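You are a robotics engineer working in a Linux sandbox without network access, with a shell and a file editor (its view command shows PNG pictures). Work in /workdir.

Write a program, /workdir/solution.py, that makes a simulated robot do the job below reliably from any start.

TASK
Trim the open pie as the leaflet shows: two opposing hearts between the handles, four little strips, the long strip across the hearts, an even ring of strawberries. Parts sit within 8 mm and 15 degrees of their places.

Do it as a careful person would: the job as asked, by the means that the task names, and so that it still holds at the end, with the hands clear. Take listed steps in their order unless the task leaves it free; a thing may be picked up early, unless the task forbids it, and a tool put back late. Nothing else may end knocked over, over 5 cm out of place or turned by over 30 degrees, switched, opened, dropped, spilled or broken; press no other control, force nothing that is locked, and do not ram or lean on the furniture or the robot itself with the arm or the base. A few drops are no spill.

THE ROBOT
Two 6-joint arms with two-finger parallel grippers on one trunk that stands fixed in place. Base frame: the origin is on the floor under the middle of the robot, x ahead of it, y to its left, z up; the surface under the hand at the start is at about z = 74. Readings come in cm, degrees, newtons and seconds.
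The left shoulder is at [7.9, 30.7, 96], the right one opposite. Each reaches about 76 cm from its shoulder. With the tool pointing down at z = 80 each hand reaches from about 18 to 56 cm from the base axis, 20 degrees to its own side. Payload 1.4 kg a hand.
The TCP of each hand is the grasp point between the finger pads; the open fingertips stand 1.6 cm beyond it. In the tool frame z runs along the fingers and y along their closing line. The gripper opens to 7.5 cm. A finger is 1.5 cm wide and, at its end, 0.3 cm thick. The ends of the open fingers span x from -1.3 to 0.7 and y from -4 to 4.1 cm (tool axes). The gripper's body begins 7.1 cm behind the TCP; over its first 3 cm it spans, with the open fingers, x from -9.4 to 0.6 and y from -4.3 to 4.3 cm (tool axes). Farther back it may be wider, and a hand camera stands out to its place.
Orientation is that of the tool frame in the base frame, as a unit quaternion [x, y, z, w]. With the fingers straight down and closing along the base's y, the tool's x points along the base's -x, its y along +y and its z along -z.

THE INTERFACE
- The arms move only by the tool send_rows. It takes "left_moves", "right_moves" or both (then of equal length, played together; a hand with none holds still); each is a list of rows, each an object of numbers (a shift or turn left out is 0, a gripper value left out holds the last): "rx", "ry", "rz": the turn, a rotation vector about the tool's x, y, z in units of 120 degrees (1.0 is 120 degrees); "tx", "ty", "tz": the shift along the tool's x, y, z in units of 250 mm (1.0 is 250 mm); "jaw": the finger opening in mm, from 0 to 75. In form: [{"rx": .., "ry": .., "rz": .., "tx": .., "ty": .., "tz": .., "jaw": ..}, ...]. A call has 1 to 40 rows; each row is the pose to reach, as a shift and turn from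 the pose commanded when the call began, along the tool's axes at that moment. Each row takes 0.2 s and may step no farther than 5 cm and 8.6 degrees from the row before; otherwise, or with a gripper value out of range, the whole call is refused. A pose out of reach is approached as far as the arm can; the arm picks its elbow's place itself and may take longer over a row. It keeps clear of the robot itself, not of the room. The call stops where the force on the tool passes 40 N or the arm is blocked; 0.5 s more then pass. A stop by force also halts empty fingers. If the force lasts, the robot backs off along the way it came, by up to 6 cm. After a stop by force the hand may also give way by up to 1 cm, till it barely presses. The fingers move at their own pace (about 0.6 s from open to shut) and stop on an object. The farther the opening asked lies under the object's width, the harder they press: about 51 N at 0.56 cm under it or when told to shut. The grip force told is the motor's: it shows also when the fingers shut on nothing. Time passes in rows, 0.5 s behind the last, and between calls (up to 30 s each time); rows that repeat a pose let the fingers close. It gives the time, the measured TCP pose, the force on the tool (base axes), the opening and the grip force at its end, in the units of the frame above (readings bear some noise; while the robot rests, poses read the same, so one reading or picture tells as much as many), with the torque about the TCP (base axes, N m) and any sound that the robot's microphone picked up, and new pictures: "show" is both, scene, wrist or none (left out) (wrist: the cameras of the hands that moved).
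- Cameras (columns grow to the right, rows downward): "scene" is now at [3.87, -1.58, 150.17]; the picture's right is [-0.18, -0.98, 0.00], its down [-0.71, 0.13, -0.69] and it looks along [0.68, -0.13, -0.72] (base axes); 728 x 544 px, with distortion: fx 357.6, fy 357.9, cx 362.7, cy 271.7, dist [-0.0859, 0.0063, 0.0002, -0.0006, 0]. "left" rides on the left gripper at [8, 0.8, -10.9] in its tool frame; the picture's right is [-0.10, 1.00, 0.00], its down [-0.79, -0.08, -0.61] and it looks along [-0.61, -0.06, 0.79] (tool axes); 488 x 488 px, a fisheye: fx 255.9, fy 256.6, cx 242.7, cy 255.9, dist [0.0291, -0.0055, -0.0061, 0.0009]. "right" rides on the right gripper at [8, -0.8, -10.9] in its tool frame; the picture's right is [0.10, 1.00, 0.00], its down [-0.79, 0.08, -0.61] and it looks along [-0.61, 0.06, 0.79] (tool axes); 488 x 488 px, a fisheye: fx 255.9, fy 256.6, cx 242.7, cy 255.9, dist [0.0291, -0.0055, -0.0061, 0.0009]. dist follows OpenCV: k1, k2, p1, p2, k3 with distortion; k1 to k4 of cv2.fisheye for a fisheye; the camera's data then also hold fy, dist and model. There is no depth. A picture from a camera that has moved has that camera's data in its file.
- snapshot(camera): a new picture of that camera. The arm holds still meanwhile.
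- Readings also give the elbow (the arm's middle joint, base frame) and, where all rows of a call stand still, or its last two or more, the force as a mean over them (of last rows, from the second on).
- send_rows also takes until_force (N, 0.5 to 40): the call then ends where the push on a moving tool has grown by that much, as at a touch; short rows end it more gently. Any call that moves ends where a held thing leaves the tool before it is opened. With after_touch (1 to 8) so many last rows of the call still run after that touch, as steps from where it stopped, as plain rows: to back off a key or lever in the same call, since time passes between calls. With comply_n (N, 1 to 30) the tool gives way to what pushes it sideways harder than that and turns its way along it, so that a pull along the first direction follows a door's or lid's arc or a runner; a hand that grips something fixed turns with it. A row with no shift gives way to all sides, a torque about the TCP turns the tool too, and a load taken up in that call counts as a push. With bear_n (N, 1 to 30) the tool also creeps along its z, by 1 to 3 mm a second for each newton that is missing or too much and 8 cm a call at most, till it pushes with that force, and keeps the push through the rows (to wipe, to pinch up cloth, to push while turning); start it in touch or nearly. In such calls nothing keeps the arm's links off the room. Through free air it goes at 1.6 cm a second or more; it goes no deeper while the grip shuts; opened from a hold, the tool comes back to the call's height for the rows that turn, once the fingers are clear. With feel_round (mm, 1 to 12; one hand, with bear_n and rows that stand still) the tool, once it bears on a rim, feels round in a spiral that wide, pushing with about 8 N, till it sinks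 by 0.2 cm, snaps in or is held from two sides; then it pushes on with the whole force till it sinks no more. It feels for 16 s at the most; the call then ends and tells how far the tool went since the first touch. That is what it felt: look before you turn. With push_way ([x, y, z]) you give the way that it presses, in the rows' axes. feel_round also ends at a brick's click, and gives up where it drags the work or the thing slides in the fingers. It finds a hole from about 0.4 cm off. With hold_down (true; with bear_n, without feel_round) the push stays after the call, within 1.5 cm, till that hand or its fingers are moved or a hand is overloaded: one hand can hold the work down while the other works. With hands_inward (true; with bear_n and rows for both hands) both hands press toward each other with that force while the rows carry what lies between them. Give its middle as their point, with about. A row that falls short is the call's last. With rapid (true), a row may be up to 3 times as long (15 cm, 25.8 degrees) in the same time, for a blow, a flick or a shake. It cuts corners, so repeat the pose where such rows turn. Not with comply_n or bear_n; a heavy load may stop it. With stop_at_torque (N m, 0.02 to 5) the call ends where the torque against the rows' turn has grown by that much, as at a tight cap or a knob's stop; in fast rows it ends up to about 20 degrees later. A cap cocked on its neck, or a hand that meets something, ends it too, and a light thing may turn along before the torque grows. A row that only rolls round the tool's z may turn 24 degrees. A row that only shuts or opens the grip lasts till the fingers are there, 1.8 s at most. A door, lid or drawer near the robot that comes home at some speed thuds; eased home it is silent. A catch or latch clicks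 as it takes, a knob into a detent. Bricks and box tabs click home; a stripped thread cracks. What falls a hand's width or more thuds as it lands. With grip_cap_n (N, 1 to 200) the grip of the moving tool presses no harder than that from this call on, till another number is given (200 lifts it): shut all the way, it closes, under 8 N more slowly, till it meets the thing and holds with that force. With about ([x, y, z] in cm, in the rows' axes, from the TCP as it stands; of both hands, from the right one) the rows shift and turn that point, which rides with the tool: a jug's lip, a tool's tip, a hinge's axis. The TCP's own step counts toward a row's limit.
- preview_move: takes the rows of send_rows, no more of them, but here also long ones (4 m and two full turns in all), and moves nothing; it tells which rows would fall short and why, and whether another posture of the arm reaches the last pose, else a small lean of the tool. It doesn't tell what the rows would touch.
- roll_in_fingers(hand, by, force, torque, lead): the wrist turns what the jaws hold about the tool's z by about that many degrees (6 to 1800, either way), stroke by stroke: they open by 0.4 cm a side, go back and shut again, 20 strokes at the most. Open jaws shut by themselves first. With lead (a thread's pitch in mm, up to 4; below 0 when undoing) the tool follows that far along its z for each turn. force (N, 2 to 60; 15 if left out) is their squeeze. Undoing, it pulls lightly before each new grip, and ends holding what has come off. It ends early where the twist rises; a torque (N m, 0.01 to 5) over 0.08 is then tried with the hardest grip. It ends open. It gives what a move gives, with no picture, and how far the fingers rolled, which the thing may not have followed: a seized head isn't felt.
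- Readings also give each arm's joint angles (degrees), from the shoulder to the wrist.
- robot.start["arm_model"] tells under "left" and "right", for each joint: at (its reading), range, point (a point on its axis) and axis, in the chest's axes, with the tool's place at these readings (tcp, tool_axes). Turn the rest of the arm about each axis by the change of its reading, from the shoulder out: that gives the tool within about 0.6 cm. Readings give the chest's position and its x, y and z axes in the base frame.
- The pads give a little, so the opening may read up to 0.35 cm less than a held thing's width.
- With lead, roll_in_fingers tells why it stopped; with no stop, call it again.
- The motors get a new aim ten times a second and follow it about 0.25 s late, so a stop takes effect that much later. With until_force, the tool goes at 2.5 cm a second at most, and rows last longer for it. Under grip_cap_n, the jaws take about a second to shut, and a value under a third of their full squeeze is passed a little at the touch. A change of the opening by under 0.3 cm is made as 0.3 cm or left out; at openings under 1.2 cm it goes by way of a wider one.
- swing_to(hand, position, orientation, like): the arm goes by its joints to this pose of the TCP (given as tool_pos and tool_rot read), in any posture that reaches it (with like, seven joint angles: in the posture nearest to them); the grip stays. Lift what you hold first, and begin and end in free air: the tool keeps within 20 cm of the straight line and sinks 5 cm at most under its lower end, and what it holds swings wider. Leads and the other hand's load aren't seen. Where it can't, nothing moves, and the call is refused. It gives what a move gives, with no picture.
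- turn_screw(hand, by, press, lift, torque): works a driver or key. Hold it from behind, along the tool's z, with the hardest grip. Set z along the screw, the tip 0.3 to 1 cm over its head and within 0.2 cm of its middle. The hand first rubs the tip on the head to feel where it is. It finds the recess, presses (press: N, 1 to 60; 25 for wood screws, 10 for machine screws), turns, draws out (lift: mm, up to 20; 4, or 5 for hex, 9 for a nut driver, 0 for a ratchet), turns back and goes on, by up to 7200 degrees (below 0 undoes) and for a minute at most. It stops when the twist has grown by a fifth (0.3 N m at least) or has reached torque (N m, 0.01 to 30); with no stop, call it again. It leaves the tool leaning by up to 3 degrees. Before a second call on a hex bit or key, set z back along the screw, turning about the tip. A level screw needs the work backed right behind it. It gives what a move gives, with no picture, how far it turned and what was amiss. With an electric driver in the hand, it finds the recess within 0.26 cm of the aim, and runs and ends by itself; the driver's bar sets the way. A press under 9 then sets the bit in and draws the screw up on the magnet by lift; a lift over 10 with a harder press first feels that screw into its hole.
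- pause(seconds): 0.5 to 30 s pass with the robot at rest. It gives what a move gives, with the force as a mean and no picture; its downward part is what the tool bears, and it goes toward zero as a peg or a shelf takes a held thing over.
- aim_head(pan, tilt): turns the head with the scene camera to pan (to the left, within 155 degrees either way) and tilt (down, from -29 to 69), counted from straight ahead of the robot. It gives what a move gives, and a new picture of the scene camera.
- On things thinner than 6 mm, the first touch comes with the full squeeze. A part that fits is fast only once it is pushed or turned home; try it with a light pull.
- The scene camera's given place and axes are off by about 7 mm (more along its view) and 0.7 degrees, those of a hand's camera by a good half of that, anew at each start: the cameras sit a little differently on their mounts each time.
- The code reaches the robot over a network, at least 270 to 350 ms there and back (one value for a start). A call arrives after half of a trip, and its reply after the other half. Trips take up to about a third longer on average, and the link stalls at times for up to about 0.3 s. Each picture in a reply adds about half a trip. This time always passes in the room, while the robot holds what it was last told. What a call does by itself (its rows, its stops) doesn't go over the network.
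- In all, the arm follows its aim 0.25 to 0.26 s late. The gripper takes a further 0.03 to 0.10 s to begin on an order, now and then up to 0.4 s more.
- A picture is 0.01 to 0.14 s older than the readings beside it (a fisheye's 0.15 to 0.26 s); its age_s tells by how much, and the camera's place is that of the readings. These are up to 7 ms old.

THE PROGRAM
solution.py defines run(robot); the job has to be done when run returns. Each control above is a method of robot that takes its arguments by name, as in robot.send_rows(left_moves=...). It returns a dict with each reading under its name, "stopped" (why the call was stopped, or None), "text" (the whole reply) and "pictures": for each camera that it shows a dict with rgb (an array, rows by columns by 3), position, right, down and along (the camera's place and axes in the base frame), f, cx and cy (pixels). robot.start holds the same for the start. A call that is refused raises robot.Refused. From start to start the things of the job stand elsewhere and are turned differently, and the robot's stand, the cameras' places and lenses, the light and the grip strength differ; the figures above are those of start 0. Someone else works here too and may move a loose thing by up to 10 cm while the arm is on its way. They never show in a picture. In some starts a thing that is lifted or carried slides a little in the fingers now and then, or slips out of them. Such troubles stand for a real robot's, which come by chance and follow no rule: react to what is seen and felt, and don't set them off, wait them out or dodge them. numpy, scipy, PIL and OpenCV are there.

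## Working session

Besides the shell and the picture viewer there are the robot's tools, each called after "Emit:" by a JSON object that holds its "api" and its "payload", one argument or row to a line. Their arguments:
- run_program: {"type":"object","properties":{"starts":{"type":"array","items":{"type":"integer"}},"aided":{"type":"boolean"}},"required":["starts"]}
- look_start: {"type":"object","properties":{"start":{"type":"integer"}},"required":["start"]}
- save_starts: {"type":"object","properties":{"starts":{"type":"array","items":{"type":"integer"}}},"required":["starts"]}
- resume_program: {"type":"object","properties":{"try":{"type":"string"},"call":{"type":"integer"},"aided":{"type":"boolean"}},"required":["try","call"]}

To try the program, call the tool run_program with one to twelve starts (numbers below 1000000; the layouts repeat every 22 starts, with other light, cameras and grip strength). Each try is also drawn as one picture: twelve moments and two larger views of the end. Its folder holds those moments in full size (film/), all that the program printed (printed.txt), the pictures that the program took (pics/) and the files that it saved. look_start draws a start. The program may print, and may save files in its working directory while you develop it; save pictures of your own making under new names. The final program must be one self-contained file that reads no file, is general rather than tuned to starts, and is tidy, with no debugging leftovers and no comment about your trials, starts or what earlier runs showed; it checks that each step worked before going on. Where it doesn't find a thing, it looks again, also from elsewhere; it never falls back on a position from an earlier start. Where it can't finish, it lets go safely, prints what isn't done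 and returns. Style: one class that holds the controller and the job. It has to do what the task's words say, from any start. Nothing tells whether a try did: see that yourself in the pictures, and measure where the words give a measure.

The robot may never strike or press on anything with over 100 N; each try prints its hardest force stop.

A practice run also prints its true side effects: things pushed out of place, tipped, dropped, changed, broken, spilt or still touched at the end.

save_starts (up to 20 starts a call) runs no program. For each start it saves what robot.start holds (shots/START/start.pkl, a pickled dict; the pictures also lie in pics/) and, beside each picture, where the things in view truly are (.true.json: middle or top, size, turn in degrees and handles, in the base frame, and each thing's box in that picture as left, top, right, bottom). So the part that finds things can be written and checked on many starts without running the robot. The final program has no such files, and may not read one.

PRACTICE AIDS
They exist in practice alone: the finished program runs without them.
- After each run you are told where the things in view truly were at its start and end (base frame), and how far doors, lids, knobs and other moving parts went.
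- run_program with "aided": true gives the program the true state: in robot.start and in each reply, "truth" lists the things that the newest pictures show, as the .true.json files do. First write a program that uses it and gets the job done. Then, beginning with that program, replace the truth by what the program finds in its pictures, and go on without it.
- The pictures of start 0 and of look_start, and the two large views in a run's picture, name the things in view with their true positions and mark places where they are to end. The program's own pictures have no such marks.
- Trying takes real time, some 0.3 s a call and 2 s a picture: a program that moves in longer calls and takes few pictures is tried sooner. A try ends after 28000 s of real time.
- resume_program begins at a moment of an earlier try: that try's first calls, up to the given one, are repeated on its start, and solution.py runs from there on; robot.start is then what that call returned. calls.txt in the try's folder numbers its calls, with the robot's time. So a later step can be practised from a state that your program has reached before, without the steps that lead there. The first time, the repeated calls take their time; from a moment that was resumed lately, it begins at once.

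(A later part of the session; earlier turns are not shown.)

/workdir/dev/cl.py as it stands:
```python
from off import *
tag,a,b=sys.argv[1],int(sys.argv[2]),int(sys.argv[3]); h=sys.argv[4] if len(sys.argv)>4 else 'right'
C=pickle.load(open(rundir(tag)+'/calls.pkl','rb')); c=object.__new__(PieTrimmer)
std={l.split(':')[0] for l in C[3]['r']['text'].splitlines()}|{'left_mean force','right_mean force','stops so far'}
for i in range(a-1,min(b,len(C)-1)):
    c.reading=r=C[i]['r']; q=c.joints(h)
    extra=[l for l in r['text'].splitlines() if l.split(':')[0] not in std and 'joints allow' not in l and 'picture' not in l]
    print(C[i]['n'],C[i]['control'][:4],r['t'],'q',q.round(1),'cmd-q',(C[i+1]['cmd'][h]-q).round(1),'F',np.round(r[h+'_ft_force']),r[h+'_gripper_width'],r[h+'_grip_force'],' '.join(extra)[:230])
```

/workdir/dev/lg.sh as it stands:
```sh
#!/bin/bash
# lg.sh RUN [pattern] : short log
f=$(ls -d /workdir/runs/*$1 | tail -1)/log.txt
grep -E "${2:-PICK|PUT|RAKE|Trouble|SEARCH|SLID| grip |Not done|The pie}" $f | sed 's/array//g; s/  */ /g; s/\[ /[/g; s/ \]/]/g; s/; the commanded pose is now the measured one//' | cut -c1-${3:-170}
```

```bash
cd /workdir && sed -n '/ 68 201/,/ 101 302/p' runs/036_start0/log.txt | cut -c1-200; python dev/cl.py 036_start0 72 88 | cut -c1-220
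```

```text
 68 201.2 STOPPED stopped in row 8 (right hand): the arm was blocked (hand on something outside); the commanded pose is now the measured one
Trouble: stopped in row 8 (right hand): the arm was blocked (hand on something outside); the commanded pose is now the measured one
 71 207.3 SLIDE 7.0 [ 48.39 -14.68  74.01] 89.4942668174098
 78 232.7    look left slide 0.1s cam [ 0.07  0.04 -0.02 -0.16  0.01  0.16] seen 3 pie
 80 240.2    look right slide 0.1s cam [-0.04  0.1  -0.07  0.05  0.13  0.01] seen 5 pie
 82 244.3    look left slide 0.1s cam [-0.03 -0.01 -0.01  0.02 -0.02 -0.06] seen 2 
Trouble: the hand fell short of its aim
 87 255.4    look left slide 0.1s cam [ 0.02 -0.01  0.02 -0.    0.11  0.04] seen 2 pie
 87 255.4 SLIDE 10.0 [ 51.35 -15.34  74.02] 94.26132279724621
 92 280.3    look left slide 0.1s cam [-0.01 -0.01 -0.03  0.07 -0.14  0.01] seen 1 pie
 94 287.7    look right slide 0.1s cam [ 0.02 -0.03 -0.04  0.14  0.04  0.02] seen 5 pie
 96 291.7    look left slide 0.1s cam [-0.02  0.06  0.03 -0.13 -0.01 -0.13] seen 1 
Trouble: the hand fell short of its aim
101 302.8    look left slide 0.1s cam [ 0.05 -0.09 -0.02  0.16  0.04  0.16] seen 2 pie
101 302.8 SLIDE 10.0 [ 51.32 -15.33  74.02] 94.19333561125755
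106 327.6    look left slide 0.1s cam [-0.04  0.07  0.02 -0.15 -0.01 -0.1 ] seen 2 pie
108 335.2    look right slide 0.1s cam [ 0.    0.02 -0.01 -0.02 -0.05  0.  ] seen 5 pie
110 339.2    look left slide 0.1s cam [-0.02  0.05  0.02 -0.1  -0.02 -0.11] seen 1 
Trouble: the hand fell short of its aim
115 350.3    look left slide 0.1s cam [ 0.06 -0.12 -0.06  0.26  0.    0.28] seen 2 pie
115 350.3 SLIDE 10.0 [ 51.33 -15.32  74.02] 94.17753129626232
120 375.1    look left slide 0.1s cam [-0.03  0.02  0.   -0.05 -0.05 -0.07] seen 1 pie
122 382.6    look right slide 0.1s cam [-0.02  0.03  0.02 -0.08 -0.04 -0.04] seen 5 pie
124 386.4    look left slide 0.1s cam [ 0.    0.    0.   -0.01  0.02 -0.01] seen 0 
Trouble: the hand fell short of its aim
129 397.5    look left slide 0.1s cam [-0.   -0.01  0.01 -0.02  0.09 -0.01] seen 2 pie
129 397.5 SLIDE 10.0 [ 51.35 -15.32  74.02] 94.20268231708734
134 422.5    look left slide 0.1s cam [ 0.01  0.07  0.   -0.05 -0.04 -0.09] seen 1 pie
136 430.0    look right slide 0.1s cam [ 0.01 -0.01 -0.01  0.04  0.07 -0.01] seen 5 pie
138 433.8    look left slide 0.1s cam [-0.02  0.03  0.01 -0.06 -0.04 -0.08] seen 1 
Trouble: the hand fell short of its aim
143 444.8    look left slide 0.1s cam [ 0.04 -0.08 -0.01  0.11  0.09  0.18] seen 2 pie
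143 444.8 SLIDE 10.0 [ 51.35 -15.32  74.02] 94.13612692488502
148 469.8    look left slide 0.1s cam [-0.03  0.01  0.   -0.03 -0.12 -0.07] seen 1 pie
150 477.3    look right slide 0.1s cam [ 0.01 -0.03 -0.    0.05  0.    0.04] seen 5 pie
152 481.1    look left slide 0.1s cam [ 0.   -0.    0.   -0.    0.02  0.  ] seen 0 
Trouble: the hand fell short of its aim
157 492.4    look left slide 0.1s cam [ 0.05 -0.07 -0.02  0.16  0.19  0.05] seen 3 pie
157 492.4 SLIDE 10.0 [ 51.34 -15.32  74.02] 94.17347068949054
162 517.3    look left slide 0.1s cam [-0.05  0.09 -0.01 -0.1  -0.18 -0.12] seen 1 pie
164 524.8    look right slide 0.1s cam [-0.03  0.02  0.01 -0.04 -0.06 -0.1 ] seen 5 pie
166 528.5    look left slide 0.1s cam [-0.03  0.04  0.02 -0.09 -0.05 -0.1 ] seen 1 
Trouble: the hand fell short of its aim
171 539.8    look left slide 0.1s cam [ 0.04 -0.09 -0.02  0.13  0.11  0.2 ] seen 2 pie
171 539.8 SLIDE 10.0 [ 51.34 -15.32  74.02] 94.17038617906293
176 564.6    look left slide 0.1s cam [ 0.03  0.03  0.03 -0.07  0.08 -0.04] seen 1 pie
178 572.1    look right slide 0.1s cam [ 0.03  0.01  0.02 -0.05  0.13  0.05] seen 5 pie
180 576.1    look left slide 0.1s cam [-0. -0.  0. -0. -0. -0.] seen 0 
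Trouble: the hand fell short of its aim
185 587.3    look left slide 0.1s cam [-0.03 -0.06 -0.03  0.11 -0.07  0.05] seen 2 pie
185 587.3 SLIDE 10.0 [ 51.34 -15.32  74.02] 94.15967799414912
190 612.3    look left slide 0.1s cam [-0.01  0.05  0.02 -0.08 -0.04 -0.06] seen 1 pie
192 619.9    look right slide 0.1s cam [-0.03  0.02 -0.01  0.01 -0.11 -0.04] seen 5 pie
194 623.7    look left slide 0.1s cam [ 0.   -0.    0.   -0.    0.01  0.  ] seen 0 
195 626.0    look left slide 0.1s cam [-0.    0.01  0.01 -0.03  0.   -0.03] seen 1 
Trouble: the hand fell short of its aim
200 637.1    look left slide 0.1s cam [ 0.06 -0.09 -0.02  0.16  0.05  0.15] seen 2 pie
200 637.1 SLIDE 10.0 [ 51.34 -15.32  74.02] 94.16583477432029
205 661.9    look left slide 0.1s cam [-0.05  0.11  0.05 -0.23 -0.03 -0.19] seen 1 pie
207 669.4    look right slide 0.1s cam [-0.01 -0.03 -0.01  0.06 -0.01  0.05] seen 5 pie
209 673.2    look left slide 0.1s cam [-0.    0.    0.   -0.01  0.01 -0.01] seen 1 
Trouble: the hand fell short of its aim
214 684.3    look left slide 0.1s cam [ 0.04 -0.09 -0.03  0.17  0.06  0.12] seen 2 pie
214 684.3 SLIDE 10.0 [ 51.34 -15.32  74.02] 94.17716051217103
219 709.2    look left slide 0.1s cam [ 0.01  0.04  0.01 -0.03 -0.07 -0.08] seen 1 pie
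221 716.6    look right slide 0.1s cam [ 0.    0.03  0.01 -0.06  0.03 -0.  ] seen 5 pie
223 720.4    look left slide 0.1s cam [-0.03  0.05  0.02 -0.09 -0.05 -0.1 ] seen 1 
Trouble: the hand fell short of its aim
228 731.4    look left slide 0.1s cam [ 0.04 -0.08 -0.03  0.15  0.07  0.17] seen 2 pie
228 731.4 SLIDE 10.0 [ 51.34 -15.32  74.02] 94.1890463468688
233 756.2    look left slide 0.1s cam [-0.02  0.02 -0.01 -0.   -0.13 -0.06] seen 1 pie
235 763.8    look right slide 0.1s cam [ 0.02 -0.04 -0.03  0.12 -0.    0.03] seen 5 pie
237 767.5    look left slide 0.1s cam [-0.    0.    0.   -0.01  0.02  0.  ] seen 0 
Trouble: the hand fell short of its aim
242 778.5    look left slide 0.1s cam [ 0.06 -0.19 -0.04  0.3   0.21  0.28] seen 2 pie
242 778.5 SLIDE 10.0 [ 51.34 -15.32  74.02] 94.14744502016416
247 803.6    look left slide 0.1s cam [-0.07  0.2   0.07 -0.35 -0.06 -0.31] seen 1 pie
249 811.2    look right slide 0.1s cam [ 0.01  0.02  0.04 -0.11  0.09 -0.02] seen 5 pie
251 815.5    look left slide 0.1s cam [-0.01  0.02  0.01 -0.05 -0.   -0.03] seen 1 
Trouble: the hand fell short of its aim
256 826.5    look left slide 0.1s cam [ 0.03 -0.09 -0.03  0.19  0.01  0.12] seen 2 pie
256 826.5 SLIDE 10.0 [ 51.35 -15.31  74.02] 94.15558874281743
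261 851.2    look left slide 0.1s cam [-0.03  0.12 -0.02 -0.13 -0.11 -0.05] seen 2 
263 858.7    look right slide 0.1s cam [-0.02 -0.03 -0.02  0.1  -0.1  -0.02] seen 5 pie
265 862.6    look left slide 0.1s cam [ 0.01  0.03  0.03 -0.09  0.09 -0.03] seen 1 
Trouble: the hand fell short of its aim
270 873.6    look left slide 0.1s cam [ 0.   -0.1  -0.05  0.23 -0.08  0.08] seen 2 pie
270 873.6 PICK heart1 left cost 4.1 at [55.28 26.31 75.2 ]  to [ 51.56 -18.21  78.7 ] tilt 46/46 slant -0.02 w 4.30 jaw 5.0 q [ 3. 43. 93.  8. 29. 31.]
272 883.6    look left pick 0.1s cam [ 0.04  0.1  -0.02  0.24  0.28  0.17] seen 7 
273 886.4    look left pick 0.1s cam [ 0.03  0.06 -0.1   0.06  0.17  0.16] seen 5 
274 888.9    look left pick 0.1s cam [-0.02 -0.   -0.08  0.15  0.08 -0.07] seen 5 
276 893.0      settled [ 0.02 -0.14 -0.07]
289 910.7      grip True w4.30 456/1 428/1 (428/3) 496/0 449/0 418/8 (418/3) 500/1 439/1 411/14 (411/13) 411/14
290 913.4    look left pick 0.1s cam [-0.09 -0.03 -0.01  0.05 -0.05 -0.15] seen 7  held True [ 0.05 -0.03  0.04 -0.7  -0.05  0.71]
291 918.9    look left put 0.1s cam [-0.09 -0.03 -0.04 -0.2  -0.38 -0.04] seen 6 pie held True [ 0.05 -0.04  0.02 -0.75 -0.93  0.72]
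292 921.6    look left put 0.1s cam [ 0.03  0.01 -0.02 -0.01  0.06  0.07] seen 5  held True [ 0.07 -0.04  0.01 -0.5  -1.03  0.3 ]
293 923.9    look left put 0.1s cam [ 0.04  0.04  0.04 -0.12  0.15  0.01] seen 1  held False [0. 0. 0. 0. 0. 0.]
298 933.1      settled [ 0.05 -0.1  -0.03]
298 933.1      letgo 4.11 0.8
300 937.8    look left put 0.1s cam [-0.07  0.01  0.01 -0.07 -0.17 -0.11] seen 7 pie
300 937.8 PUT heart1 seen [ 51.31 -18.23  78.72] yaw 95  off [-0.25 -0.02  0.02] miss 0 0.27 1 true [51.0, -18.6, 78.7] yaw 96.0 tilt 0
300 937.8 PICK heart0 left cost 2.4 at [52.02 17.53 75.2 ]  to [ 51.16 -12.44  78.7 ] tilt 39/38 slant 0.01 w 4.30 jaw 5.0 q [-9. 42. 92. 16. 23. 31.]
301 942.9    look left pick 0.1s cam [-0.17 -0.02  0.02  0.17  0.05 -0.27] seen 6 
302 945.5    look left pick 0.1s cam [0.12 0.04 0.02 0.04 0.09 0.21] seen 7 
303 948.1    look left pick 0.1s cam [-0.01  0.   -0.02  0.08 -0.01  0.  ] seen 7 
305 952.4      settled [ 0.04 -0.03 -0.02]
324 979.6      grip False w4.30 452/0 422/1 (422/1) 503/1 452/1 422/1 (422/0) 503/1 442/0 411/0 (411/0) 503/0 432/1 401/1 (401/0) 503/0 422/1 391/0 (391/0)
Trouble: the fingers did not get a heart properly
326 983.7    look left pick 0.1s cam [-0.15 -0.02 -0.1   0.09 -0.01 -0.24] seen 6  +heart0
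326 983.7 PICK heart0 left cost 3.8 at [52.85 16.56 75.23]  to [ 51.1  -12.39  78.7 ] tilt 47/46 slant 0.01 w 4.30 jaw 5.0 q [-8. 42. 96.  4. 28. 30.]
327 986.4    look left pick 0.1s cam [-0.07 -0.   -0.12  0.17 -0.03 -0.17] seen 3 
328 989.2    look left pick 0.1s cam [-0.05  0.08 -0.01  0.18  0.16  0.29] seen 7 
329 991.7    look left pick 0.1s cam [-0.05 -0.05 -0.04  0.15  0.02 -0.05] seen 5 
330 994.0    look left pick 0.1s cam [ 0.01  0.02 -0.01 -0.11  0.13  0.01] seen 7 
332 998.0      settled [-0.04  0.1  -0.05]
351 1024.9      grip False w4.30 452/1 439/0 (439/1) 500/1 449/1 422/1 (422/0) 500/0 439/0 411/1 (411/0) 500/0 428/0 401/0 (401/1) 500/1 428/1 401/0 (401/1)
Trouble: the fingers did not get a heart properly
353 1029.0    look left pick 0.1s cam [-0.1  -0.01 -0.09 -0.04  0.05 -0.16] seen 4  +heart0
353 1029.0 PICK heart0 left cost 4.6 at [53.66 15.7  75.19]  to [ 51.04 -12.35  78.7 ] tilt 42/42 slant 0.01 w 4.30 jaw 5.0 q [-10.  45.  87.  15.  27.  33.]
354 1031.7    look left pick 0.1s cam [-0.01  0.01  0.03 -0.08 -0.04 -0.07] seen 4 
355 1034.3    look left pick 0.1s cam [-0.07  0.06 -0.05  0.24  0.35 -0.  ] seen 5 
356 1036.8    look left pick 0.1s cam [ 0.   -0.08 -0.03  0.11 -0.02  0.09] seen 4 
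359 1042.7      settled [-0.2  -0.03  0.  ]
363 1048.1      grip True w4.30 459/0 432/2 (432/10) 432/9
364 1050.7    look left pick 0.1s cam [ 0.04  0.02  0.07 -0.3  -0.25  0.02] seen 4  held False [0. 0. 0. 0. 0. 0.]
366 1053.7      letgo 4.28 0.1
Trouble: a heart slipped out of the fingers
367 1055.1 SEARCH heart0
368 1058.6    look left put 0.1s cam [ 0.04  0.02  0.21 -0.53 -0.56 -0.32] seen 9 pie +heart0
368 1058.6 PICK heart0 left cost 6.8 at [53.74 15.33 75.2 ]  to [ 51.03 -12.35  78.7 ] tilt 38/38 slant 0.00 w 4.30 jaw 5.0 q [-11.  46.  82.  23.  23.  33.]
369 1063.5    look left pick 0.1s cam [-0.06 -0.03 -0.1   0.43  0.2  -0.08] seen 4 
370 1066.2    look left pick 0.1s cam [ 0.09  0.16  0.03 -0.07  0.17  0.34] seen 4 
372 1070.2      settled [-0.01 -0.06  0.11]
376 1075.5      grip True w4.30 459/0 432/6 (432/11) 432/2
377 1078.3    look left pick 0.1s cam [-0.08 -0.11 -0.07  0.21 -0.09 -0.25] seen 5  held True [-0.26 -0.   -0.03 -0.2  -0.36  0.01]
378 1082.7    look left put 0.2s cam [ 0.15  0.01  0.08 -0.27 -0.16 -0.04] seen 7 pie held True [-0.18 -0.02 -0.06 -0.14  0.47  0.06]
379 1085.5    look left put 0.1s cam [ 0.03  0.04  0.02 -0.1  -0.03  0.01] seen 5  held True [-0.21  0.03 -0.06 -0.64 -1.38 -0.17]
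381 1089.6      settled [-0.1   0.01 -0.17]
381 1089.6      letgo 4.28 0.1
383 1093.5    look left put 0.1s cam [-0.04 -0.09 -0.07  0.27  0.04 -0.1 ] seen 8 pie
383 1093.5 PUT heart0 seen [ 50.98 -12.58  78.76] yaw -84  off [-0.05 -0.23  0.06] miss 1 0.28 1 true [50.8, -13.1, 78.7] yaw -84.0 tilt 0
383 1093.5 PICK little_strip3 right cost 2.2 at [42.83 15.84 75.21]  to [ 56.31 -17.57  78.7 ] tilt 35/34 slant -0.01 w 3.60 jaw 4.3 q [ 46.  64.  44.  45. -22. -32.]
387 1114.5    look right pick 0.2s cam [ 0.51 -0.18  0.21 -0.49  1.29  0.67] seen 5 
388 1117.3    look right pick 0.1s cam [ 0.05  0.02  0.02  0.03  0.25 -0.13] seen 5 
392 1125.3      settled [ 0.   -0.12 -0.16]
402 1139.0      grip True w3.60 388/0 357/6 (357/1) 425/1 377/2 347/12 (347/6) 347/12
403 1141.6    look right pick 0.1s cam [-0.01 -0.06 -0.06  0.18  0.09 -0.1 ] seen 3  held False [0. 0. 0. 0. 0. 0.]
404 1147.6    look right put 0.1s cam [ 0.01  0.2   0.39 -1.03 -0.94  0.38] seen 8 pie held True [-0.07 -0.    0.02 -0.05  2.02  0.14]
405 1150.3    look right put 0.1s cam [-0.03  0.05  0.06 -0.03 -0.09  0.05] seen 7 pie held True [-0.09 -0.   -0.03 -0.03  0.13  0.14]
406 1152.3      settled [-0.01  0.05  0.05]
406 1152.3      letgo 3.47 0.7
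408 1156.6    look right put 0.1s cam [-0.02 -0.08 -0.02  0.09 -0.05 -0.13] seen 8 pie
408 1156.6 PUT little_strip3 seen [ 56.38 -17.61  78.71] yaw -114  off [ 0.07 -0.03  0.01] miss 2 0.10 1 true [56.2, -18.1, 78.7] yaw -114.0 tilt 0
408 1156.6 PICK little_strip4 right cost 2.9 at [42.44 21.59 75.19]  to [ 55.88 -12.08  78.7 ] tilt 39/38 slant -0.00 w 3.60 jaw 4.3 q [54. 68. 38. 36. -2.  0.]
409 1161.9    look right pick 0.2s cam [ 0.11 -0.12 -0.09  0.31  0.34 -0.1 ] seen 4 
410 1164.7    look right pick 0.1s cam [ 0.06  0.11  0.04 -0.21  0.14  0.02] seen 4 
411 1167.0      settled [ 0.07 -0.02 -0.04]
416 1173.7      grip True w3.60 388/0 360/13 (360/11) 360/2
417 1176.4    look right pick 0.1s cam [ 0.02 -0.15 -0.02  0.18  0.19 -0.06] seen 3  held True [-0.07  0.02  0.01  0.12  1.54 -0.4 ]
418 1181.2    look right put 0.1s cam [-0.06  0.15  0.02 -0.21 -0.31 -0.19] seen 7 pie held True [-0.09 -0.    0.01 -0.04  1.9   0.16]
419 1183.9    look right put 0.1s cam [ 0.01  0.03 -0.01 -0.07  0.01  0.03] seen 6 pie held True [-0.12 -0.01  0.01 -0.03  0.05  0.27]
420 1186.0      settled [0.   0.09 0.09]
420 1186.0      letgo 3.6 0.6
422 1190.1    look right put 0.1s cam [-0.05 -0.04 -0.06  0.11 -0.08 -0.06] seen 7 pie
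422 1190.1 PUT little_strip4 seen [ 56.1  -11.93  78.72] yaw -56  off [0.22 0.15 0.02] miss 4 0.30 0 true [56.1, -12.5, 78.7] yaw -57.0 tilt 0
422 1190.1 PICK little_strip2 left cost 4.5 at [44.59 25.01 75.16]  to [ 46.55 -18.31  78.7 ] tilt 42/42 slant -0.00 w 1.40 jaw 2.1 q [ -8.  28. 124. -12.  -1.  -2.]
425 1203.8    look left pick 0.1s cam [-0.15 -0.14 -0.21  0.46 -0.67 -0.4 ] seen 3 
426 1206.6    look left pick 0.1s cam [-0.03  0.03 -0.01 -0.05 -0.09  0.11] seen 3 
427 1208.9    look left pick 0.1s cam [ 0.01 -0.01 -0.04  0.07  0.09  0.03] seen 3 
431 1216.7      settled [0.03 0.09 0.  ]
439 1227.8      grip True w1.40 170/1 139/1 (139/1) 211/1 160/1 133/18 (133/14) 133/15
440 1230.5    look left pick 0.1s cam [ 0.01  0.   -0.06  0.13  0.05 -0.05] seen 3  held True [-0.05  0.02  0.   -0.06  1.62  0.14]
441 1236.0    look left put 0.1s cam [ 0.32  0.25  0.19 -0.67  0.85  0.44] seen 13 pie held False [0. 0. 0. 0. 0. 0.]
442 1238.7    look left put 0.1s cam [ 0.01 -0.    0.01  0.02 -0.09 -0.04] seen 10  held True [-0.06  0.01 -0.    0.06  0.02  0.49]
443 1240.9      settled [ 0.05 -0.09 -0.05]
443 1240.9      letgo 1.33 1.2
445 1245.0    look left put 0.1s cam [-0.04 -0.13 -0.04  0.19 -0.12 -0.12] seen 14 pie
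445 1245.0 PUT little_strip2 seen [ 46.72 -18.61  78.72] yaw -57  off [ 0.17 -0.3   0.02] miss 3 0.36 1 true [46.6, -19.2, 78.7] yaw -56.0 tilt 0
< truncated lines 179-349 >
...  look right pick 0.1s cam [-0.02 -0.11 -0.08  0.19 -0.06  0.04] seen 1 
692 1807.2    look right pick 0.0s cam [ 0.04  0.03  0.03 -0.06  0.08  0.04] seen 1 
693 1809.5      settled [-0.   -0.13 -0.09]
697 1814.8      grip True w2.50 272/1 241/92 (241/93) 241/92
698 1817.5    look right pick 0.0s cam [-0.01  0.01  0.01 -0.02 -0.02 -0.01] seen 1  held True [-0.13  0.02 -0.    0.28  0.25 -1.12]
699 1822.2    look right put 0.1s cam [-0.01  0.07 -0.01 -0.04  0.03  0.02] seen 13 pie held True [-0.05  0.01  0.01  0.01  0.24  0.06]
700 1824.9    look right put 0.1s cam [ 0.02 -0.01 -0.02  0.05  0.01  0.04] seen 8  held True [-0.08  0.01  0.12 -0.1   7.99  0.17]
703 1830.7      settled [0.2  0.01 0.12]
703 1830.7      letgo 2.41 9.0
705 1834.8    look right put 0.1s cam [-0.01  0.01  0.01 -0.04 -0.02  0.01] seen 13 pie
705 1834.8 PUT berry10 seen [ 43.21 -18.28  79.98] yaw -41  off [ 0.24  0.3  -0.02] miss 10 0.39 0 true [46.2, -23.4, 80.0] yaw 116.0 tilt 0
705 1834.8 RAKE berry11 [ 72.14 -60.9   75.71] r 73.0  [-4.7   1.71 -0.  ]
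707 1843.0    look right rake 0.1s cam [ 0.27 -0.09 -0.09  0.24  0.22  0.22] seen 1 
708 1847.0    look right rake 0.1s cam [-0.01  0.02  0.04 -0.09 -0.01 -0.02] seen 1 
714 1865.6    look right rake 0.1s cam [-0.07  0.01  0.02 -0.05 -0.09 -0.08] seen 1  +berry11
714 1865.6 RAKED [ 68.76 -59.73  75.71] r 69.4 
714 1865.6 PICK berry11 right cost 8.4 at [ 68.76 -59.73  75.71]  to [ 42.56 -13.04  80.  ] tilt 54/54 slant -0.00 w 2.50 jaw 3.2 q [-25.  81.  23.  25.   5.   4.]
715 1872.5    look right pick 0.0s cam [ 0.02  0.02  0.01 -0.05  0.05  0.02] seen 1 
716 1874.9    look right pick 0.0s cam [-0.01 -0.01 -0.    0.01 -0.01 -0.  ] seen 1 
720 1882.8      settled [-0.14 -0.04 -0.22]
724 1888.2      grip True w2.50 279/1 258/32 (258/36) 258/35
725 1890.9    look right pick 0.0s cam [-0.    0.01  0.01 -0.03 -0.01 -0.  ] seen 1  held True [-0.03  0.01  0.01 -0.07  0.57  0.24]
727 1899.0    look right put 0.1s cam [ 0.04  0.05  0.   -0.01  0.05  0.09] seen 11 pie held True [-0.04 -0.    0.18 -0.52  7.3   0.69]
728 1901.7    look right put 0.1s cam [ 0.07  0.05  0.03 -0.1  -0.03  0.17] seen 5  held True [-0.06 -0.01  0.01  0.    0.35 -0.03]
731 1907.5      settled [ 0.03 -0.1  -0.15]
731 1907.5      letgo 2.58 3.7
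733 1911.6    look right put 0.1s cam [-0.06 -0.06 -0.03  0.12  0.01 -0.15] seen 11 
733 1911.6 PUT berry11 seen [ 42.5  -13.16  79.99] yaw -26  off [-0.06 -0.12 -0.01] miss 9 0.14 0 true [42.0, -13.6, 80.0] yaw 78.0 tilt 0
734 1915.4    look right  0.4s cam [ 0.   -0.   -0.01 -0.04 -0.09  0.04] seen 1 pie
735 1919.9    look right  1.4s cam [ 0.04  0.03  0.08 -0.25  0.06  0.11] seen 12 pie
735 1919.9 PICK berry11 right cost 1.7 at [ 42.01 -13.02  80.  ]  to [34.5 -2.  75.7] tilt 22/22 slant -0.00 w 2.79 jaw 3.5 q [26. 31. 94. 40. 14. 41.]
736 1926.9    look right pick 0.1s cam [ 0.    0.05 -0.01 -0.1  -0.09 -0.15] seen 13 pie
737 1929.5    look right pick 0.1s cam [-0.01  0.03 -0.   -0.1  -0.07 -0.02] seen 8 pie
738 1931.8      settled [0.04 0.04 0.07]
746 1942.7      grip True w2.79 306/1 279/6 (279/4) 347/2 299/0 272/15 (272/12) 272/15
747 1945.4    look right pick 0.1s cam [-0.   -0.02 -0.01  0.05 -0.   -0.01] seen 8 pie held False [0. 0. 0. 0. 0. 0.]
748 1949.7    look right put 0.1s cam [-0.03 -0.02 -0.03  0.07 -0.14 -0.06] seen 3 pie held False [0. 0. 0. 0. 0. 0.]
749 1952.3    look right put 0.1s cam [ 0.02 -0.04  0.    0.05  0.1   0.06] seen 4  held True [-0.03  0.01 -0.03 -0.02  0.39  0.11]
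750 1954.4      settled [-0.09 -0.01  0.08]
750 1954.4      letgo 2.72 1.4
752 1958.3    look right put 0.1s cam [-0.    0.03  0.03 -0.13 -0.05  0.02] seen 5 pie
752 1958.3 PUT berry11 seen [34.35 -2.03 75.7 ] yaw 45  off [-0.15 -0.03  0.  ]  true [34.3, -2.6, 75.7] yaw 137.0 tilt 0
752 1958.3 PICK berry13 right cost 0.9 at [45.67 -8.33 79.93]  to [ 38.  -33.5  75.7] tilt 6/6 slant 0.00 w 2.79 jaw 3.5 q [ 35.  46.  68.  66.   6. -98.]
753 1965.3    look right pick 0.1s cam [-0.04 -0.06  0.15 -0.55 -0.05 -0.09] seen 11 pie
Trouble: there is no room to take a berry this way
753 1965.3 PICK berry16 right cost 1.6 at [ 46.34 -22.95  79.99]  to [ 34.5 -30.   75.7] tilt 10/10 slant -0.00 w 2.70 jaw 3.4 q [ 8. 40. 76. 57.  4. 24.]
755 1975.0    look right pick 0.1s cam [-0.05 -0.06  0.13 -0.2  -0.31 -0.31] seen 12 pie -berry9
756 1977.5    look right pick 0.1s cam [-0.01  0.04  0.03 -0.15 -0.02  0.03] seen 11 pie
757 1979.9      settled [-0.02 -0.01  0.08]
767 1993.7      grip True w2.70 303/4 275/8 (272/7) 333/0 286/0 262/33 (262/29) 262/30
768 1996.3    look right pick 0.2s cam [-0.04 -0.04  0.02  0.1  -0.07 -0.05] seen 11 pie held True [-0.05  0.02  0.13 -0.18 -5.11 -0.69]
769 1999.8    look right put 0.1s cam [ 0.06  0.04  0.   -0.12  0.11  0.08] seen 5 pie held True [ 0.08 -0.   -0.05  0.05  1.5   0.08]
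770 2002.5    look right put 0.2s cam [ 0.01  0.04  0.   -0.08  0.06  0.04] seen 4  held True [ 0.1  -0.02 -0.12 -0.68  9.17  0.92]
771 2004.7      settled [-0.03 -0.03  0.02]
771 2004.7      letgo 2.58 2.6
773 2008.8    look right put 0.1s cam [ 0.02 -0.06 -0.02  0.15  0.06 -0.08] seen 6 pie
773 2008.8 PUT berry16 seen [ 34.49 -30.02  75.7 ] yaw -0  off [-0.01 -0.02  0.  ]  true [34.4, -30.5, 75.7] yaw 132.0 tilt 0
773 2008.8 SEARCH berry9
774 2013.1    look right  0.3s cam [-0.06  0.01 -0.09  0.2  -0.28 -0.03] seen 12 pie +berry9
774 2013.1 PICK little_strip5 right cost 3.0 at [ 46.59 -12.9   78.71]  to [41.5  1.5 74.4] tilt 33/34 slant 0.00 w 1.40 jaw 2.1 q [ 16.  34.  91.  33. -25. -42.]
775 2017.4    look right pick 0.1s cam [-0.02 -0.   -0.03 -0.06 -0.02  0.01] seen 14 pie
776 2020.1    look right pick 0.1s cam [-0.01  0.06  0.03 -0.07 -0.   -0.11] seen 14 pie
777 2022.4      settled [ 0.03 -0.03 -0.1 ]
785 2033.5      grip True w1.40 170/2 139/0 (139/3) 211/1 160/0 133/4 (133/11) 133/9
786 2036.2    look right pick 0.1s cam [ 0.04 -0.07  0.    0.07  0.02  0.15] seen 14  held True [-0.01  0.03 -0.    0.16  1.27  0.35]
787 2039.9    look right put 0.2s cam [-0.02  0.02  0.04 -0.08  0.11 -0.01] seen 6 pie held True [-0.    0.    0.01  0.19  1.83  0.07]
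788 2042.6    look right put 0.1s cam [-0.05 -0.02  0.04 -0.05 -0.07 -0.06] seen 3  held True [-0.   -0.    0.01  0.06  1.7  -0.16]
789 2044.7      settled [-0.03  0.03 -0.  ]
789 2044.7      letgo 1.33 0.7
791 2048.8    look right put 0.2s cam [ 0.01  0.   -0.03  0.03  0.04  0.06] seen 6 pie
791 2048.8 PUT little_strip5 seen [41.46  1.55 74.39] yaw 29  off [-0.04  0.05 -0.01]  true [41.2, 1.0, 74.4] yaw -150.0 tilt 0
791 2048.8 PICK little_strip2 right cost 6.7 at [ 46.79 -18.64  78.74]  to [ 41.5 -40.5  74.4] tilt 26/26 slant 0.00 w 1.40 jaw 2.1 q [  10.   50.   60.   83.  -23. -115.]
792 2054.7    look right pick 0.1s cam [-0.09  0.01 -0.02  0.05 -0.04 -0.21] seen 15 pie
Trouble: there is no room to take a little strip this way
792 2054.7 PICK heart1 right cost 0.7 at [ 51.15 -18.23  78.74]  to [ 31.  -12.5  74.4] tilt 11/10 slant -0.02 w 4.30 jaw 5.0 q [ 16.  52.  56.  65.  -6. -35.]
793 2059.7    look right pick 0.1s cam [ 0.09 -0.   -0.01 -0.01  0.16  0.23] seen 14 pie
794 2062.5    look right pick 0.1s cam [-0.03  0.01 -0.01  0.02 -0.13 -0.08] seen 12 pie
795 2064.8      settled [ 0.01  0.03 -0.02]
801 2072.9      grip True w4.30 452/7 425/5 (425/13) 425/10
802 2075.5    look right pick 0.1s cam [ 0.04 -0.07  0.06 -0.02  0.06  0.21] seen 12 pie held True [-0.07  0.    0.04  0.03  2.11 -0.02]
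803 2079.4    look right put 0.1s cam [-0.02  0.08 -0.09  0.03 -0.06 -0.25] seen 11  held True [-0.02  0.02  0.05 -0.07  1.98  0.45]
804 2082.3    look right put 0.1s cam [-0.01 -0.01  0.01 -0.02 -0.09  0.01] seen 5  held True [-0.    0.02  0.04  0.08  1.56  0.07]
807 2088.0      settled [0.04 0.01 0.14]
807 2088.0      letgo 4.25 0.5
809 2092.1    look right put 0.1s cam [ 0.03  0.01 -0.01  0.01  0.1  -0.02] seen 10 
809 2092.1 PUT heart1 seen [ 31.06 -12.47  74.4 ] yaw 90  off [0.06 0.03 0.  ]  true [30.9, -13.0, 74.4] yaw 91.0 tilt 0
809 2092.1 PICK berry14 right cost 0.7 at [ 51.83 -24.22  80.02]  to [ 41.5 -33.5  75.7] tilt 6/6 slant -0.00 w 2.79 jaw 3.5 q [-2. 53. 57. 73. -6. 90.]
811 2101.4    look right pick 0.1s cam [ 0.    0.01  0.17 -0.34  0.01 -0.03] seen 11 pie
812 2103.8    look right pick 0.1s cam [-0.01 -0.02  0.01 -0.08  0.04 -0.06] seen 10 pie
813 2106.2      settled [-0.01  0.12  0.12]
821 2116.8      grip True w2.79 306/1 275/3 (275/5) 347/1 296/0 269/25 (269/15) 269/18
822 2119.4    look right pick 0.1s cam [ 0.02 -0.03  0.07 -0.04 -0.06  0.05] seen 11 pie held True [ 0.13 -0.01  0.08  0.13 -0.05  0.02]
823 2123.7    look right put 0.1s cam [ 0.12  0.08 -0.01 -0.14  0.3   0.46] seen 7 pie held True [ 0.12  0.    0.02  0.28  0.59 -0.01]
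824 2126.4    look right put 0.1s cam [ 0.01  0.02 -0.01 -0.01  0.02  0.09] seen 5  held True [ 0.11 -0.01  0.01  0.23  0.57  0.04]
825 2128.5      settled [-0.06 -0.04 -0.01]
825 2128.5      letgo 2.69 1.9
827 2132.6    look right put 0.2s cam [ 0.01 -0.03  0.03 -0.01  0.02 -0.06] seen 7 pie
827 2132.6 PUT berry14 seen [ 41.48 -33.53  75.7 ] yaw -30  off [-0.02 -0.03  0.  ]  true [41.5, -34.1, 75.7] yaw -58.0 tilt 0
827 2132.6 PICK berry12 right cost 2.6 at [56.13 -7.51 79.97]  to [41.5  5.  75.7] tilt 26/26 slant -0.01 w 2.70 jaw 3.4 q [24. 57. 47. 53.  4.  9.]
828 2137.7    look right pick 0.1s cam [-0.08 -0.03 -0.11  0.33 -0.15 -0.16] seen 9 pie
829 2140.2    look right pick 0.1s cam [ 0.02  0.02 -0.01 -0.03  0.12  0.01] seen 9 pie
833 2148.0      settled [ 0.18 -0.03  0.02]
843 2161.8      grip True w2.70 299/1 272/5 (272/7) 340/0 292/0 265/21 (265/19) 265/23
844 2164.4    look right pick 0.1s cam [-0.03 -0.09  0.    0.2  -0.04 -0.06] seen 9 pie held True [-0.02  0.01  0.03 -0.02 -0.26  0.04]
845 2168.1    look right put 0.1s cam [-0.05  0.01  0.01 -0.04  0.04 -0.09] seen 3 pie held False [0. 0. 0. 0. 0. 0.]
846 2170.7    look right put 0.1s cam [ 0.06  0.09  0.03 -0.2   0.21  0.02] seen 3 pie held False [0. 0. 0. 0. 0. 0.]
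849 2176.4      settled [-0.03  0.01 -0.  ]
849 2176.4      letgo 2.65 1.4
851 2180.2    look right put 0.1s cam [-0.02 -0.02 -0.01  0.03 -0.12  0.  ] seen 4 pie
851 2180.2 PUT berry12 seen [41.52  5.05 75.7 ] yaw 45  off [0.02 0.05 0.  ]  true [41.4, 4.5, 75.7] yaw -94.0 tilt 0
851 2180.2 PICK little_strip4 right cost 3.0 at [ 56.3  -12.    78.71]  to [45.  12.  75.2] tilt 34/34 slant 0.00 w 3.60 jaw 4.3 q [ 17.  47.  70.  32.  -9. -12.]
852 2184.2    look right pick 0.1s cam [-0.01 -0.05 -0.08  0.21 -0.07  0.13] seen 8 pie
853 2187.0    look right pick 0.1s cam [-0.    0.02  0.03 -0.1  -0.01  0.02] seen 8 
855 2191.2      settled [ 0.08 -0.11 -0.11]
Traceback (most recent call last):
  File "solution.py", line 1750, in run
    super().run()
    ~~~~~~~~~~~^^
  File "solution.py", line 1564, in run
    self.trim()
    ~~~~~~~~~^^
  File "solution.py", line 1542, in trim
    self.carry_out(move)
    ~~~~~~~~~~~~~~^^^^^^
  File "solution.py", line 1350, in carry_out
    self.pick(move)
    ~~~~~~~~~^^^^^^
  File "solution.py", line 1676, in pick
    super().pick(m)
    ~~~~~~~~~~~~^^^
  File "solution.py", line 1240, in pick
    if not self.pinch(hand, hold, 0.8 if thing.kind == "berry" else 0.6):
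           ~~~~~~~~~~^^^^^^^^^^^^^^^^^^^^^^^^^^^^^^^^^^^^^^^^^^^^^^^^^^^
  File "solution.py", line 1663, in pinch
    ok = super().pinch(hand, hold, *a)
  File "solution.py", line 941, in pinch
    if self.feels_grip(hand, least):
       ~~~~~~~~~~~~~~~^^^^^^^^^^^^^
  File "solution.py", line 1657, in feels_grip
    ok = super().feels_grip(hand, least)
  File "solution.py", line 925, in feels_grip
    self.call("pause", seconds=0.5)
    ~~~~~~~~~^^^^^^^^^^^^^^^^^^^^^^
  File "solution.py", line 1610, in call
    raise TimeoutError('dev time limit')
TimeoutError: dev time limit

863 2200.7    pie  [ 51.33 -15.17  74.03] yaw 82  None 
863 2200.7    heart0  [ 51.01 -12.6   78.72] yaw -84  None 
863 2200.7    heart1  [ 31.03 -12.48  74.43] yaw 90  None 
863 2200.7    little_strip2  [ 46.79 -18.63  78.74] yaw 124  None 
863 2200.7    little_strip3  [ 56.43 -17.62  78.72] yaw 65  None 
863 2200.7    little_strip4  [ 56.3  -12.    78.71] yaw 123  None 
863 2200.7    little_strip5  [41.46  1.58 74.4 ] yaw 30  None 
863 2200.7    long_strip6  [ 51.24 -14.87  79.42] yaw 82  6 0.32 0
863 2200.7    berry7  [ 57.02 -22.08  80.02] yaw 0  None 
863 2200.7    berry8  [50.67 -6.13 80.  ] yaw 0  None 
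863 2200.7    berry9  [ 59.31 -11.77  79.98] yaw 0  None 
863 2200.7    berry10  [ 42.96 -18.26  79.91] yaw 0  None 
863 2200.7    berry11  [34.48 -1.92 75.63] yaw 45  None 
863 2200.7    berry12  [41.53  5.06 75.7 ] yaw 45  None 
863 2200.7    berry13  [45.65 -8.35 79.95] yaw 0  None 
863 2200.7    berry14  [ 41.48 -33.53  75.7 ] yaw -30  None 
863 2200.7    berry15  [ 60.03 -17.32  80.  ] yaw 0  None 
863 2200.7    berry16  [ 34.46 -29.99  75.66] yaw -0  None 
TRUE fit [ 53.04 -14.12] 79.1
863 2200.7 ERRS 4.2/163/0 3.3/16/0 1.2/15/0 3.4/15/0 2.2/14/0 7.7/72/0 6.0/49/0 4.5/0/0 1.5/0/0 0.9/0/0 6.5/0/0 10.7/0/0 5.6/0/0 0.3/0/0 1.2/0/0 3.0/0/0 4.4/0/0
TRUE max 10.68 cm 163 deg tilt 0
real 1730 s, cpu 72 s
72 swin 208.4 q [ 0.1 30.4 94.2 19.8  2.3  0.9] cmd-q [ 0.  -1.2 -0.3 -1.7  0.1 -0. ] F [-1. -0. -2.] 0.0 35.2 
73 send 212.9 q [ 0.1 30.3 94.2 19.9  2.3  0.9] cmd-q [ 0.  -1.1 -0.3 -1.8  0.1 -0. ] F [ 0. -0. -3.] 0.0 34.9 
74 send 217.4 q [ 0.1 30.3 94.1 19.9  2.3  0.9] cmd-q [ 0.  -1.1 -0.2 -1.8  0.1 -0. ] F [-0.  1. -2.] 0.0 35.1 
75 swin 218.4 q [ 0.  30.3 94.1 19.9  2.3  0.9] cmd-q [0.1 0.  0.  0.  0.  0. ] F [ 2. -1. -0.] 0.0 35.4 
76 send 223.6 q [-61.9  -0.1  87.9  89.8   0.1   0.1] cmd-q [-0.4 -0.6 -0.5  0.4 -0.5 -0.5] F [ 1. -0. -1.] 0.0 34.7 
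77 send 228.0 q [-61.9  -0.1  87.9  89.8   0.1   0. ] cmd-q [-0.4 -0.6 -0.5  0.4 -0.5 -0.4] F [ 2.  0. -2.] 0.0 35.4 
78 send 232.7 q [-62.   -0.1  87.8  89.9   0.1   0. ] cmd-q [-0.3 -0.6 -0.4  0.3 -0.5 -0.4] F [ 0.  0. -0.] 0.0 34.8 
79 send 234.3 q [-62.   -0.2  87.8  89.9   0.1   0. ] cmd-q [-0.3 -0.5 -0.4  0.3 -0.5 -0.4] F [ 0. -0. -1.] 0.0 34.6 
80 send 240.2 q [-0.4 39.  80.1 25.2 -3.3 -2.8] cmd-q [-0.   0.8 -0.3 -0.6 -0.3 -0.2] F [-2.  0.  0.] 2.99 0.0 
81 send 241.8 q [-0.4 39.  80.1 25.2 -3.4 -2.9] cmd-q [-0.   0.8 -0.3 -0.6 -0.2 -0.1] F [-1.  0.  1.] 0.0 39.2 
82 send 244.3 q [-0.4 39.  80.  25.2 -3.4 -2.9] cmd-q [-0.   0.8 -0.2 -0.6 -0.2 -0.1] F [-2.  1.  1.] 0.0 39.6 
83 send 246.6 q [-0.4 39.  80.  25.2 -3.4 -2.9] cmd-q [-0.   0.8 -0.2 -0.6 -0.2 -0.1] F [-2. -1.  1.] 0.0 40.0 
84 send 248.6 q [-0.4 39.  80.  25.2 -3.4 -2.9] cmd-q [-0.   0.8 -0.2 -0.6 -0.2 -0.1] F [-3.  0.  1.] 0.0 39.4 
85 send 250.7 q [-0.4 39.  80.  25.2 -3.4 -2.9] cmd-q [-0.   0.8 -0.2 -0.6 -0.2 -0.1] F [-2.  0.  0.] 0.0 39.4 
86 send 252.7 q [-0.4 39.  80.  25.2 -3.4 -2.9] cmd-q [-0.   0.8 -0.2 -0.6 -0.2 -0.1] F [-3.  0.  1.] 0.0 39.6 
87 send 255.4 q [-0.4 39.1 80.  25.1 -3.4 -2.9] cmd-q [-0.   0.7 -0.2 -0.5 -0.2 -0.1] F [-1.  0.  1.] 0.0 39.1 
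88 send 260.4 q [-0.4 39.1 80.  25.1 -3.4 -2.9] cmd-q [-0.   0.7 -0.2 -0.5 -0.2 -0.1] F [-1. -1.  1.] 0.0 38.8 
```

```bash
cd /workdir && dev/lg.sh 036_start5 "PICK berry|PUT berry|RAKE|Trouble|SEARCH|Not done" 150 | tail -18; tail -22 runs/036_start5/log.txt | cut -c1-100 | head -19; echo; dev/lg.sh 036_start9 "PICK long|grip.*w1.10" 190 | head -12
```

```text
Trouble: a little strip is not where it was
187 498.5 SEARCH berry12 berry13 berry14 berry15 berry16
205 575.0 PICK berry10 right cost 2.6 at [42.97 -65.13 76.46] to [64.45 -31.97 80.] tilt 32/34 slant -0.03 w 2.79 jaw 3.5 q [-45. 50. 73. 31. -12. -27
224 622.3 PUT berry10 seen [64.06 -31.84 79.97] yaw -14 off [-0.4 0.14 -0.03] miss 14 0.44 0 true [64.1, -32.6, 80.0] yaw 26.0 tilt 0
224 622.3 PICK berry9 right cost 3.9 at [37.62 -38.7 75.63] to [64.41 -26.41 80.] tilt 42/42 slant -0.00 w 2.79 jaw 3.5 q [-1. 29. 117. 23. 42. 69.]
242 663.3 PUT berry9 seen [64.38 -26.45 80.] yaw -14 off [-0.03 -0.04 0.] miss 15 0.05 0 true [64.5, -27.2, 80.0] yaw 174.0 tilt 0
242 663.3 SEARCH berry11 berry12 berry14 berry15 berry16
268 769.6 PICK berry7 right cost 3.5 at [24.95 -58.95 75.62] to [61.27 -36.53 80.] tilt 26/26 slant -0.00 w 2.79 jaw 3.5 q [-51. 28. 114. 20. 19. 36.]
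289 819.4 PUT berry7 seen [61.02 -36.63 79.99] yaw 15 off [-0.25 -0.1 -0.01] miss 13 0.27 0 true [61.0, -37.3, 80.0] yaw -128.0 tilt 0
289 819.4 PICK berry8 right cost 3.5 at [26.53 -45.74 75.61] to [61.13 -21.96 80.] tilt 30/30 slant -0.00 w 2.79 jaw 3.5 q [-26. 20. 127. 30. 32. 78.]
315 876.3 PUT berry8 seen [60.53 -22.14 79.96] yaw 1 off [-0.59 -0.18 -0.04] miss 16 0.64 0 true [60.5, -22.9, 80.0] yaw 79.0 tilt 0
315 876.3 PICK berry8 right cost 3.0 at [60.53 -22.14 79.96] to [61.15 -21.95 80.] tilt 30/30 slant -0.00 w 2.70 jaw 3.4 q [7. 55. 52. 45. -2. -7.]
332 915.1 PUT berry8 seen [61.15 -21.93 80.01] yaw 1 off [-0. 0.02 0.01] miss 16 0.03 0 true [61.3, -22.7, 80.0] yaw 64.0 tilt 0
341 953.4 SEARCH berry11 berry12 berry14 berry15 berry16
382 1127.4 SEARCH berry11 berry12 berry14 berry15 berry16
423 1301.6 SEARCH berry11 berry12 berry14 berry15 berry16
464 1475.5 SEARCH berry11 berry12 berry14 berry15 berry16
Not done: berry, berry, berry, berry, berry, berry
495 1606.0    pie  [ 55.94 -29.29  74.04] yaw 91  None 
495 1606.0    heart0  [ 55.93 -26.47  78.73] yaw -88  1 0.09 1
495 1606.0    heart1  [ 55.74 -32.21  78.75] yaw 89  0 0.23 2
495 1606.0    little_strip2  [ 50.9  -26.68  78.72] yaw -118  5 0.17 1
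495 1606.0    little_strip3  [ 51.1  -32.15  78.73] yaw -59  3 0.07 2
495 1606.0    little_strip4  [ 60.8  -26.61  78.74] yaw -59  4 0.13 1
495 1606.0    little_strip5  [ 60.94 -32.07  78.72] yaw -119  2 0.14 1
495 1606.0    long_strip6  [ 55.92 -29.24  79.47] yaw -90  6 0.06 1
495 1606.0    berry7  [ 61.   -36.6   80.01] yaw 15  13 0.32 0
495 1606.0    berry8  [ 61.12 -21.93  80.05] yaw 1  16 0.06 0
495 1606.0    berry9  [ 64.41 -26.43  80.02] yaw -14  15 0.06 0
495 1606.0    berry10  [ 64.06 -31.82  80.02] yaw -14  14 0.49 0
495 1606.0    berry11 LOST [76.98 -4.51 75.2 ] yaw -46 lying None 
495 1606.0    berry12 LOST [49.18 -9.21 74.67] yaw 53 lying None 
495 1606.0    berry13  [78.36  0.98 75.24] yaw 45 lying None 
495 1606.0    berry14 LOST
495 1606.0    berry15 LOST
495 1606.0    berry16 LOST
TRUE fit [ 57.83 -29.77] 96.5

416 1189.4 PICK long_strip6 right cost 2.5 at [56.68 7.52 75.21] to [51.23 -15.22 79.5] tilt 38/38 slant 0.00 w 1.10 jaw 1.8 q [40. 71. 32. 42. 19. 30.]
442 1244.4 grip False w1.10 133/1 112/2 (112/1) 174/1 133/1 102/0 (102/3) 174/1 124/1 118/1 (118/0) 177/1 118/1 118/1 (118/0) 177/0 108/2 118/1 (118/1)
444 1248.5 PICK long_strip6 right cost 3.7 at [56.78 7.26 75.2] to [51.23 -15.21 79.5] tilt 38/38 slant 0.00 w 1.10 jaw 1.8 q [40. 70. 33. 42. 19. 30.]
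467 1286.3 grip False w1.10 140/1 108/0 (108/0) 180/0 130/0 127/0 (127/0) 177/0 118/0 118/1 (118/0) 177/0 118/1 124/0 (124/0) 174/1 105/0 105/1 (105/1)
469 1290.4 PICK long_strip6 right cost 4.9 at [56.8 7.37 75.2] to [51.22 -15.21 79.5] tilt 38/38 slant 0.00 w 1.10 jaw 1.8 q [40. 71. 33. 42. 19. 30.]
492 1327.2 grip False w1.10 136/0 105/1 (105/0) 174/1 124/0 121/0 (121/0) 180/1 121/0 121/1 (121/0) 180/2 108/1 108/2 (108/1) 180/0 99/1 121/1 (121/1)
494 1331.3 PICK long_strip6 right cost 5.5 at [56.82 7.4 75.19] to [51.22 -15.21 79.5] tilt 42/42 slant 0.00 w 1.10 jaw 1.8 q [41. 67. 42. 33. 22. 30.]
517 1370.0 grip False w1.10 140/1 108/0 (108/0) 180/1 130/1 99/0 (99/0) 180/0 118/0 118/1 (118/1) 180/0 108/0 108/0 (108/1) 180/1 108/0 108/0 (108/0)
519 1374.2 PICK long_strip6 right cost 7.6 at [56.86 7.24 75.17] to [51.22 -15.21 79.5] tilt 34/34 slant 0.00 w 1.10 jaw 1.8 q [39. 76. 20. 52. 17. 31.]
520 1377.5 PICK long_strip6 right cost 8.7 at [58.31 8.06 75.2] to [51.2 -15.22 79.5] tilt 46/46 slant 0.00 w 1.10 jaw 1.8 q [41. 69. 39. 29. 24. 29.]
525 1400.0 PICK long_strip6 right cost 9.1 at [56.7 7.15 75.2] to [51.23 -15.2 79.5] tilt 46/46 slant -0.00 w 1.10 jaw 1.8 q [42. 64. 50. 24. 24. 29.]
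552 1456.8 grip False w1.10 140/1 108/1 (108/1) 180/1 130/1 127/1 (127/1) 177/2 118/0 118/0 (118/0) 177/1 118/1 118/1 (118/1) 177/1 108/1 108/0 (108/0)
```

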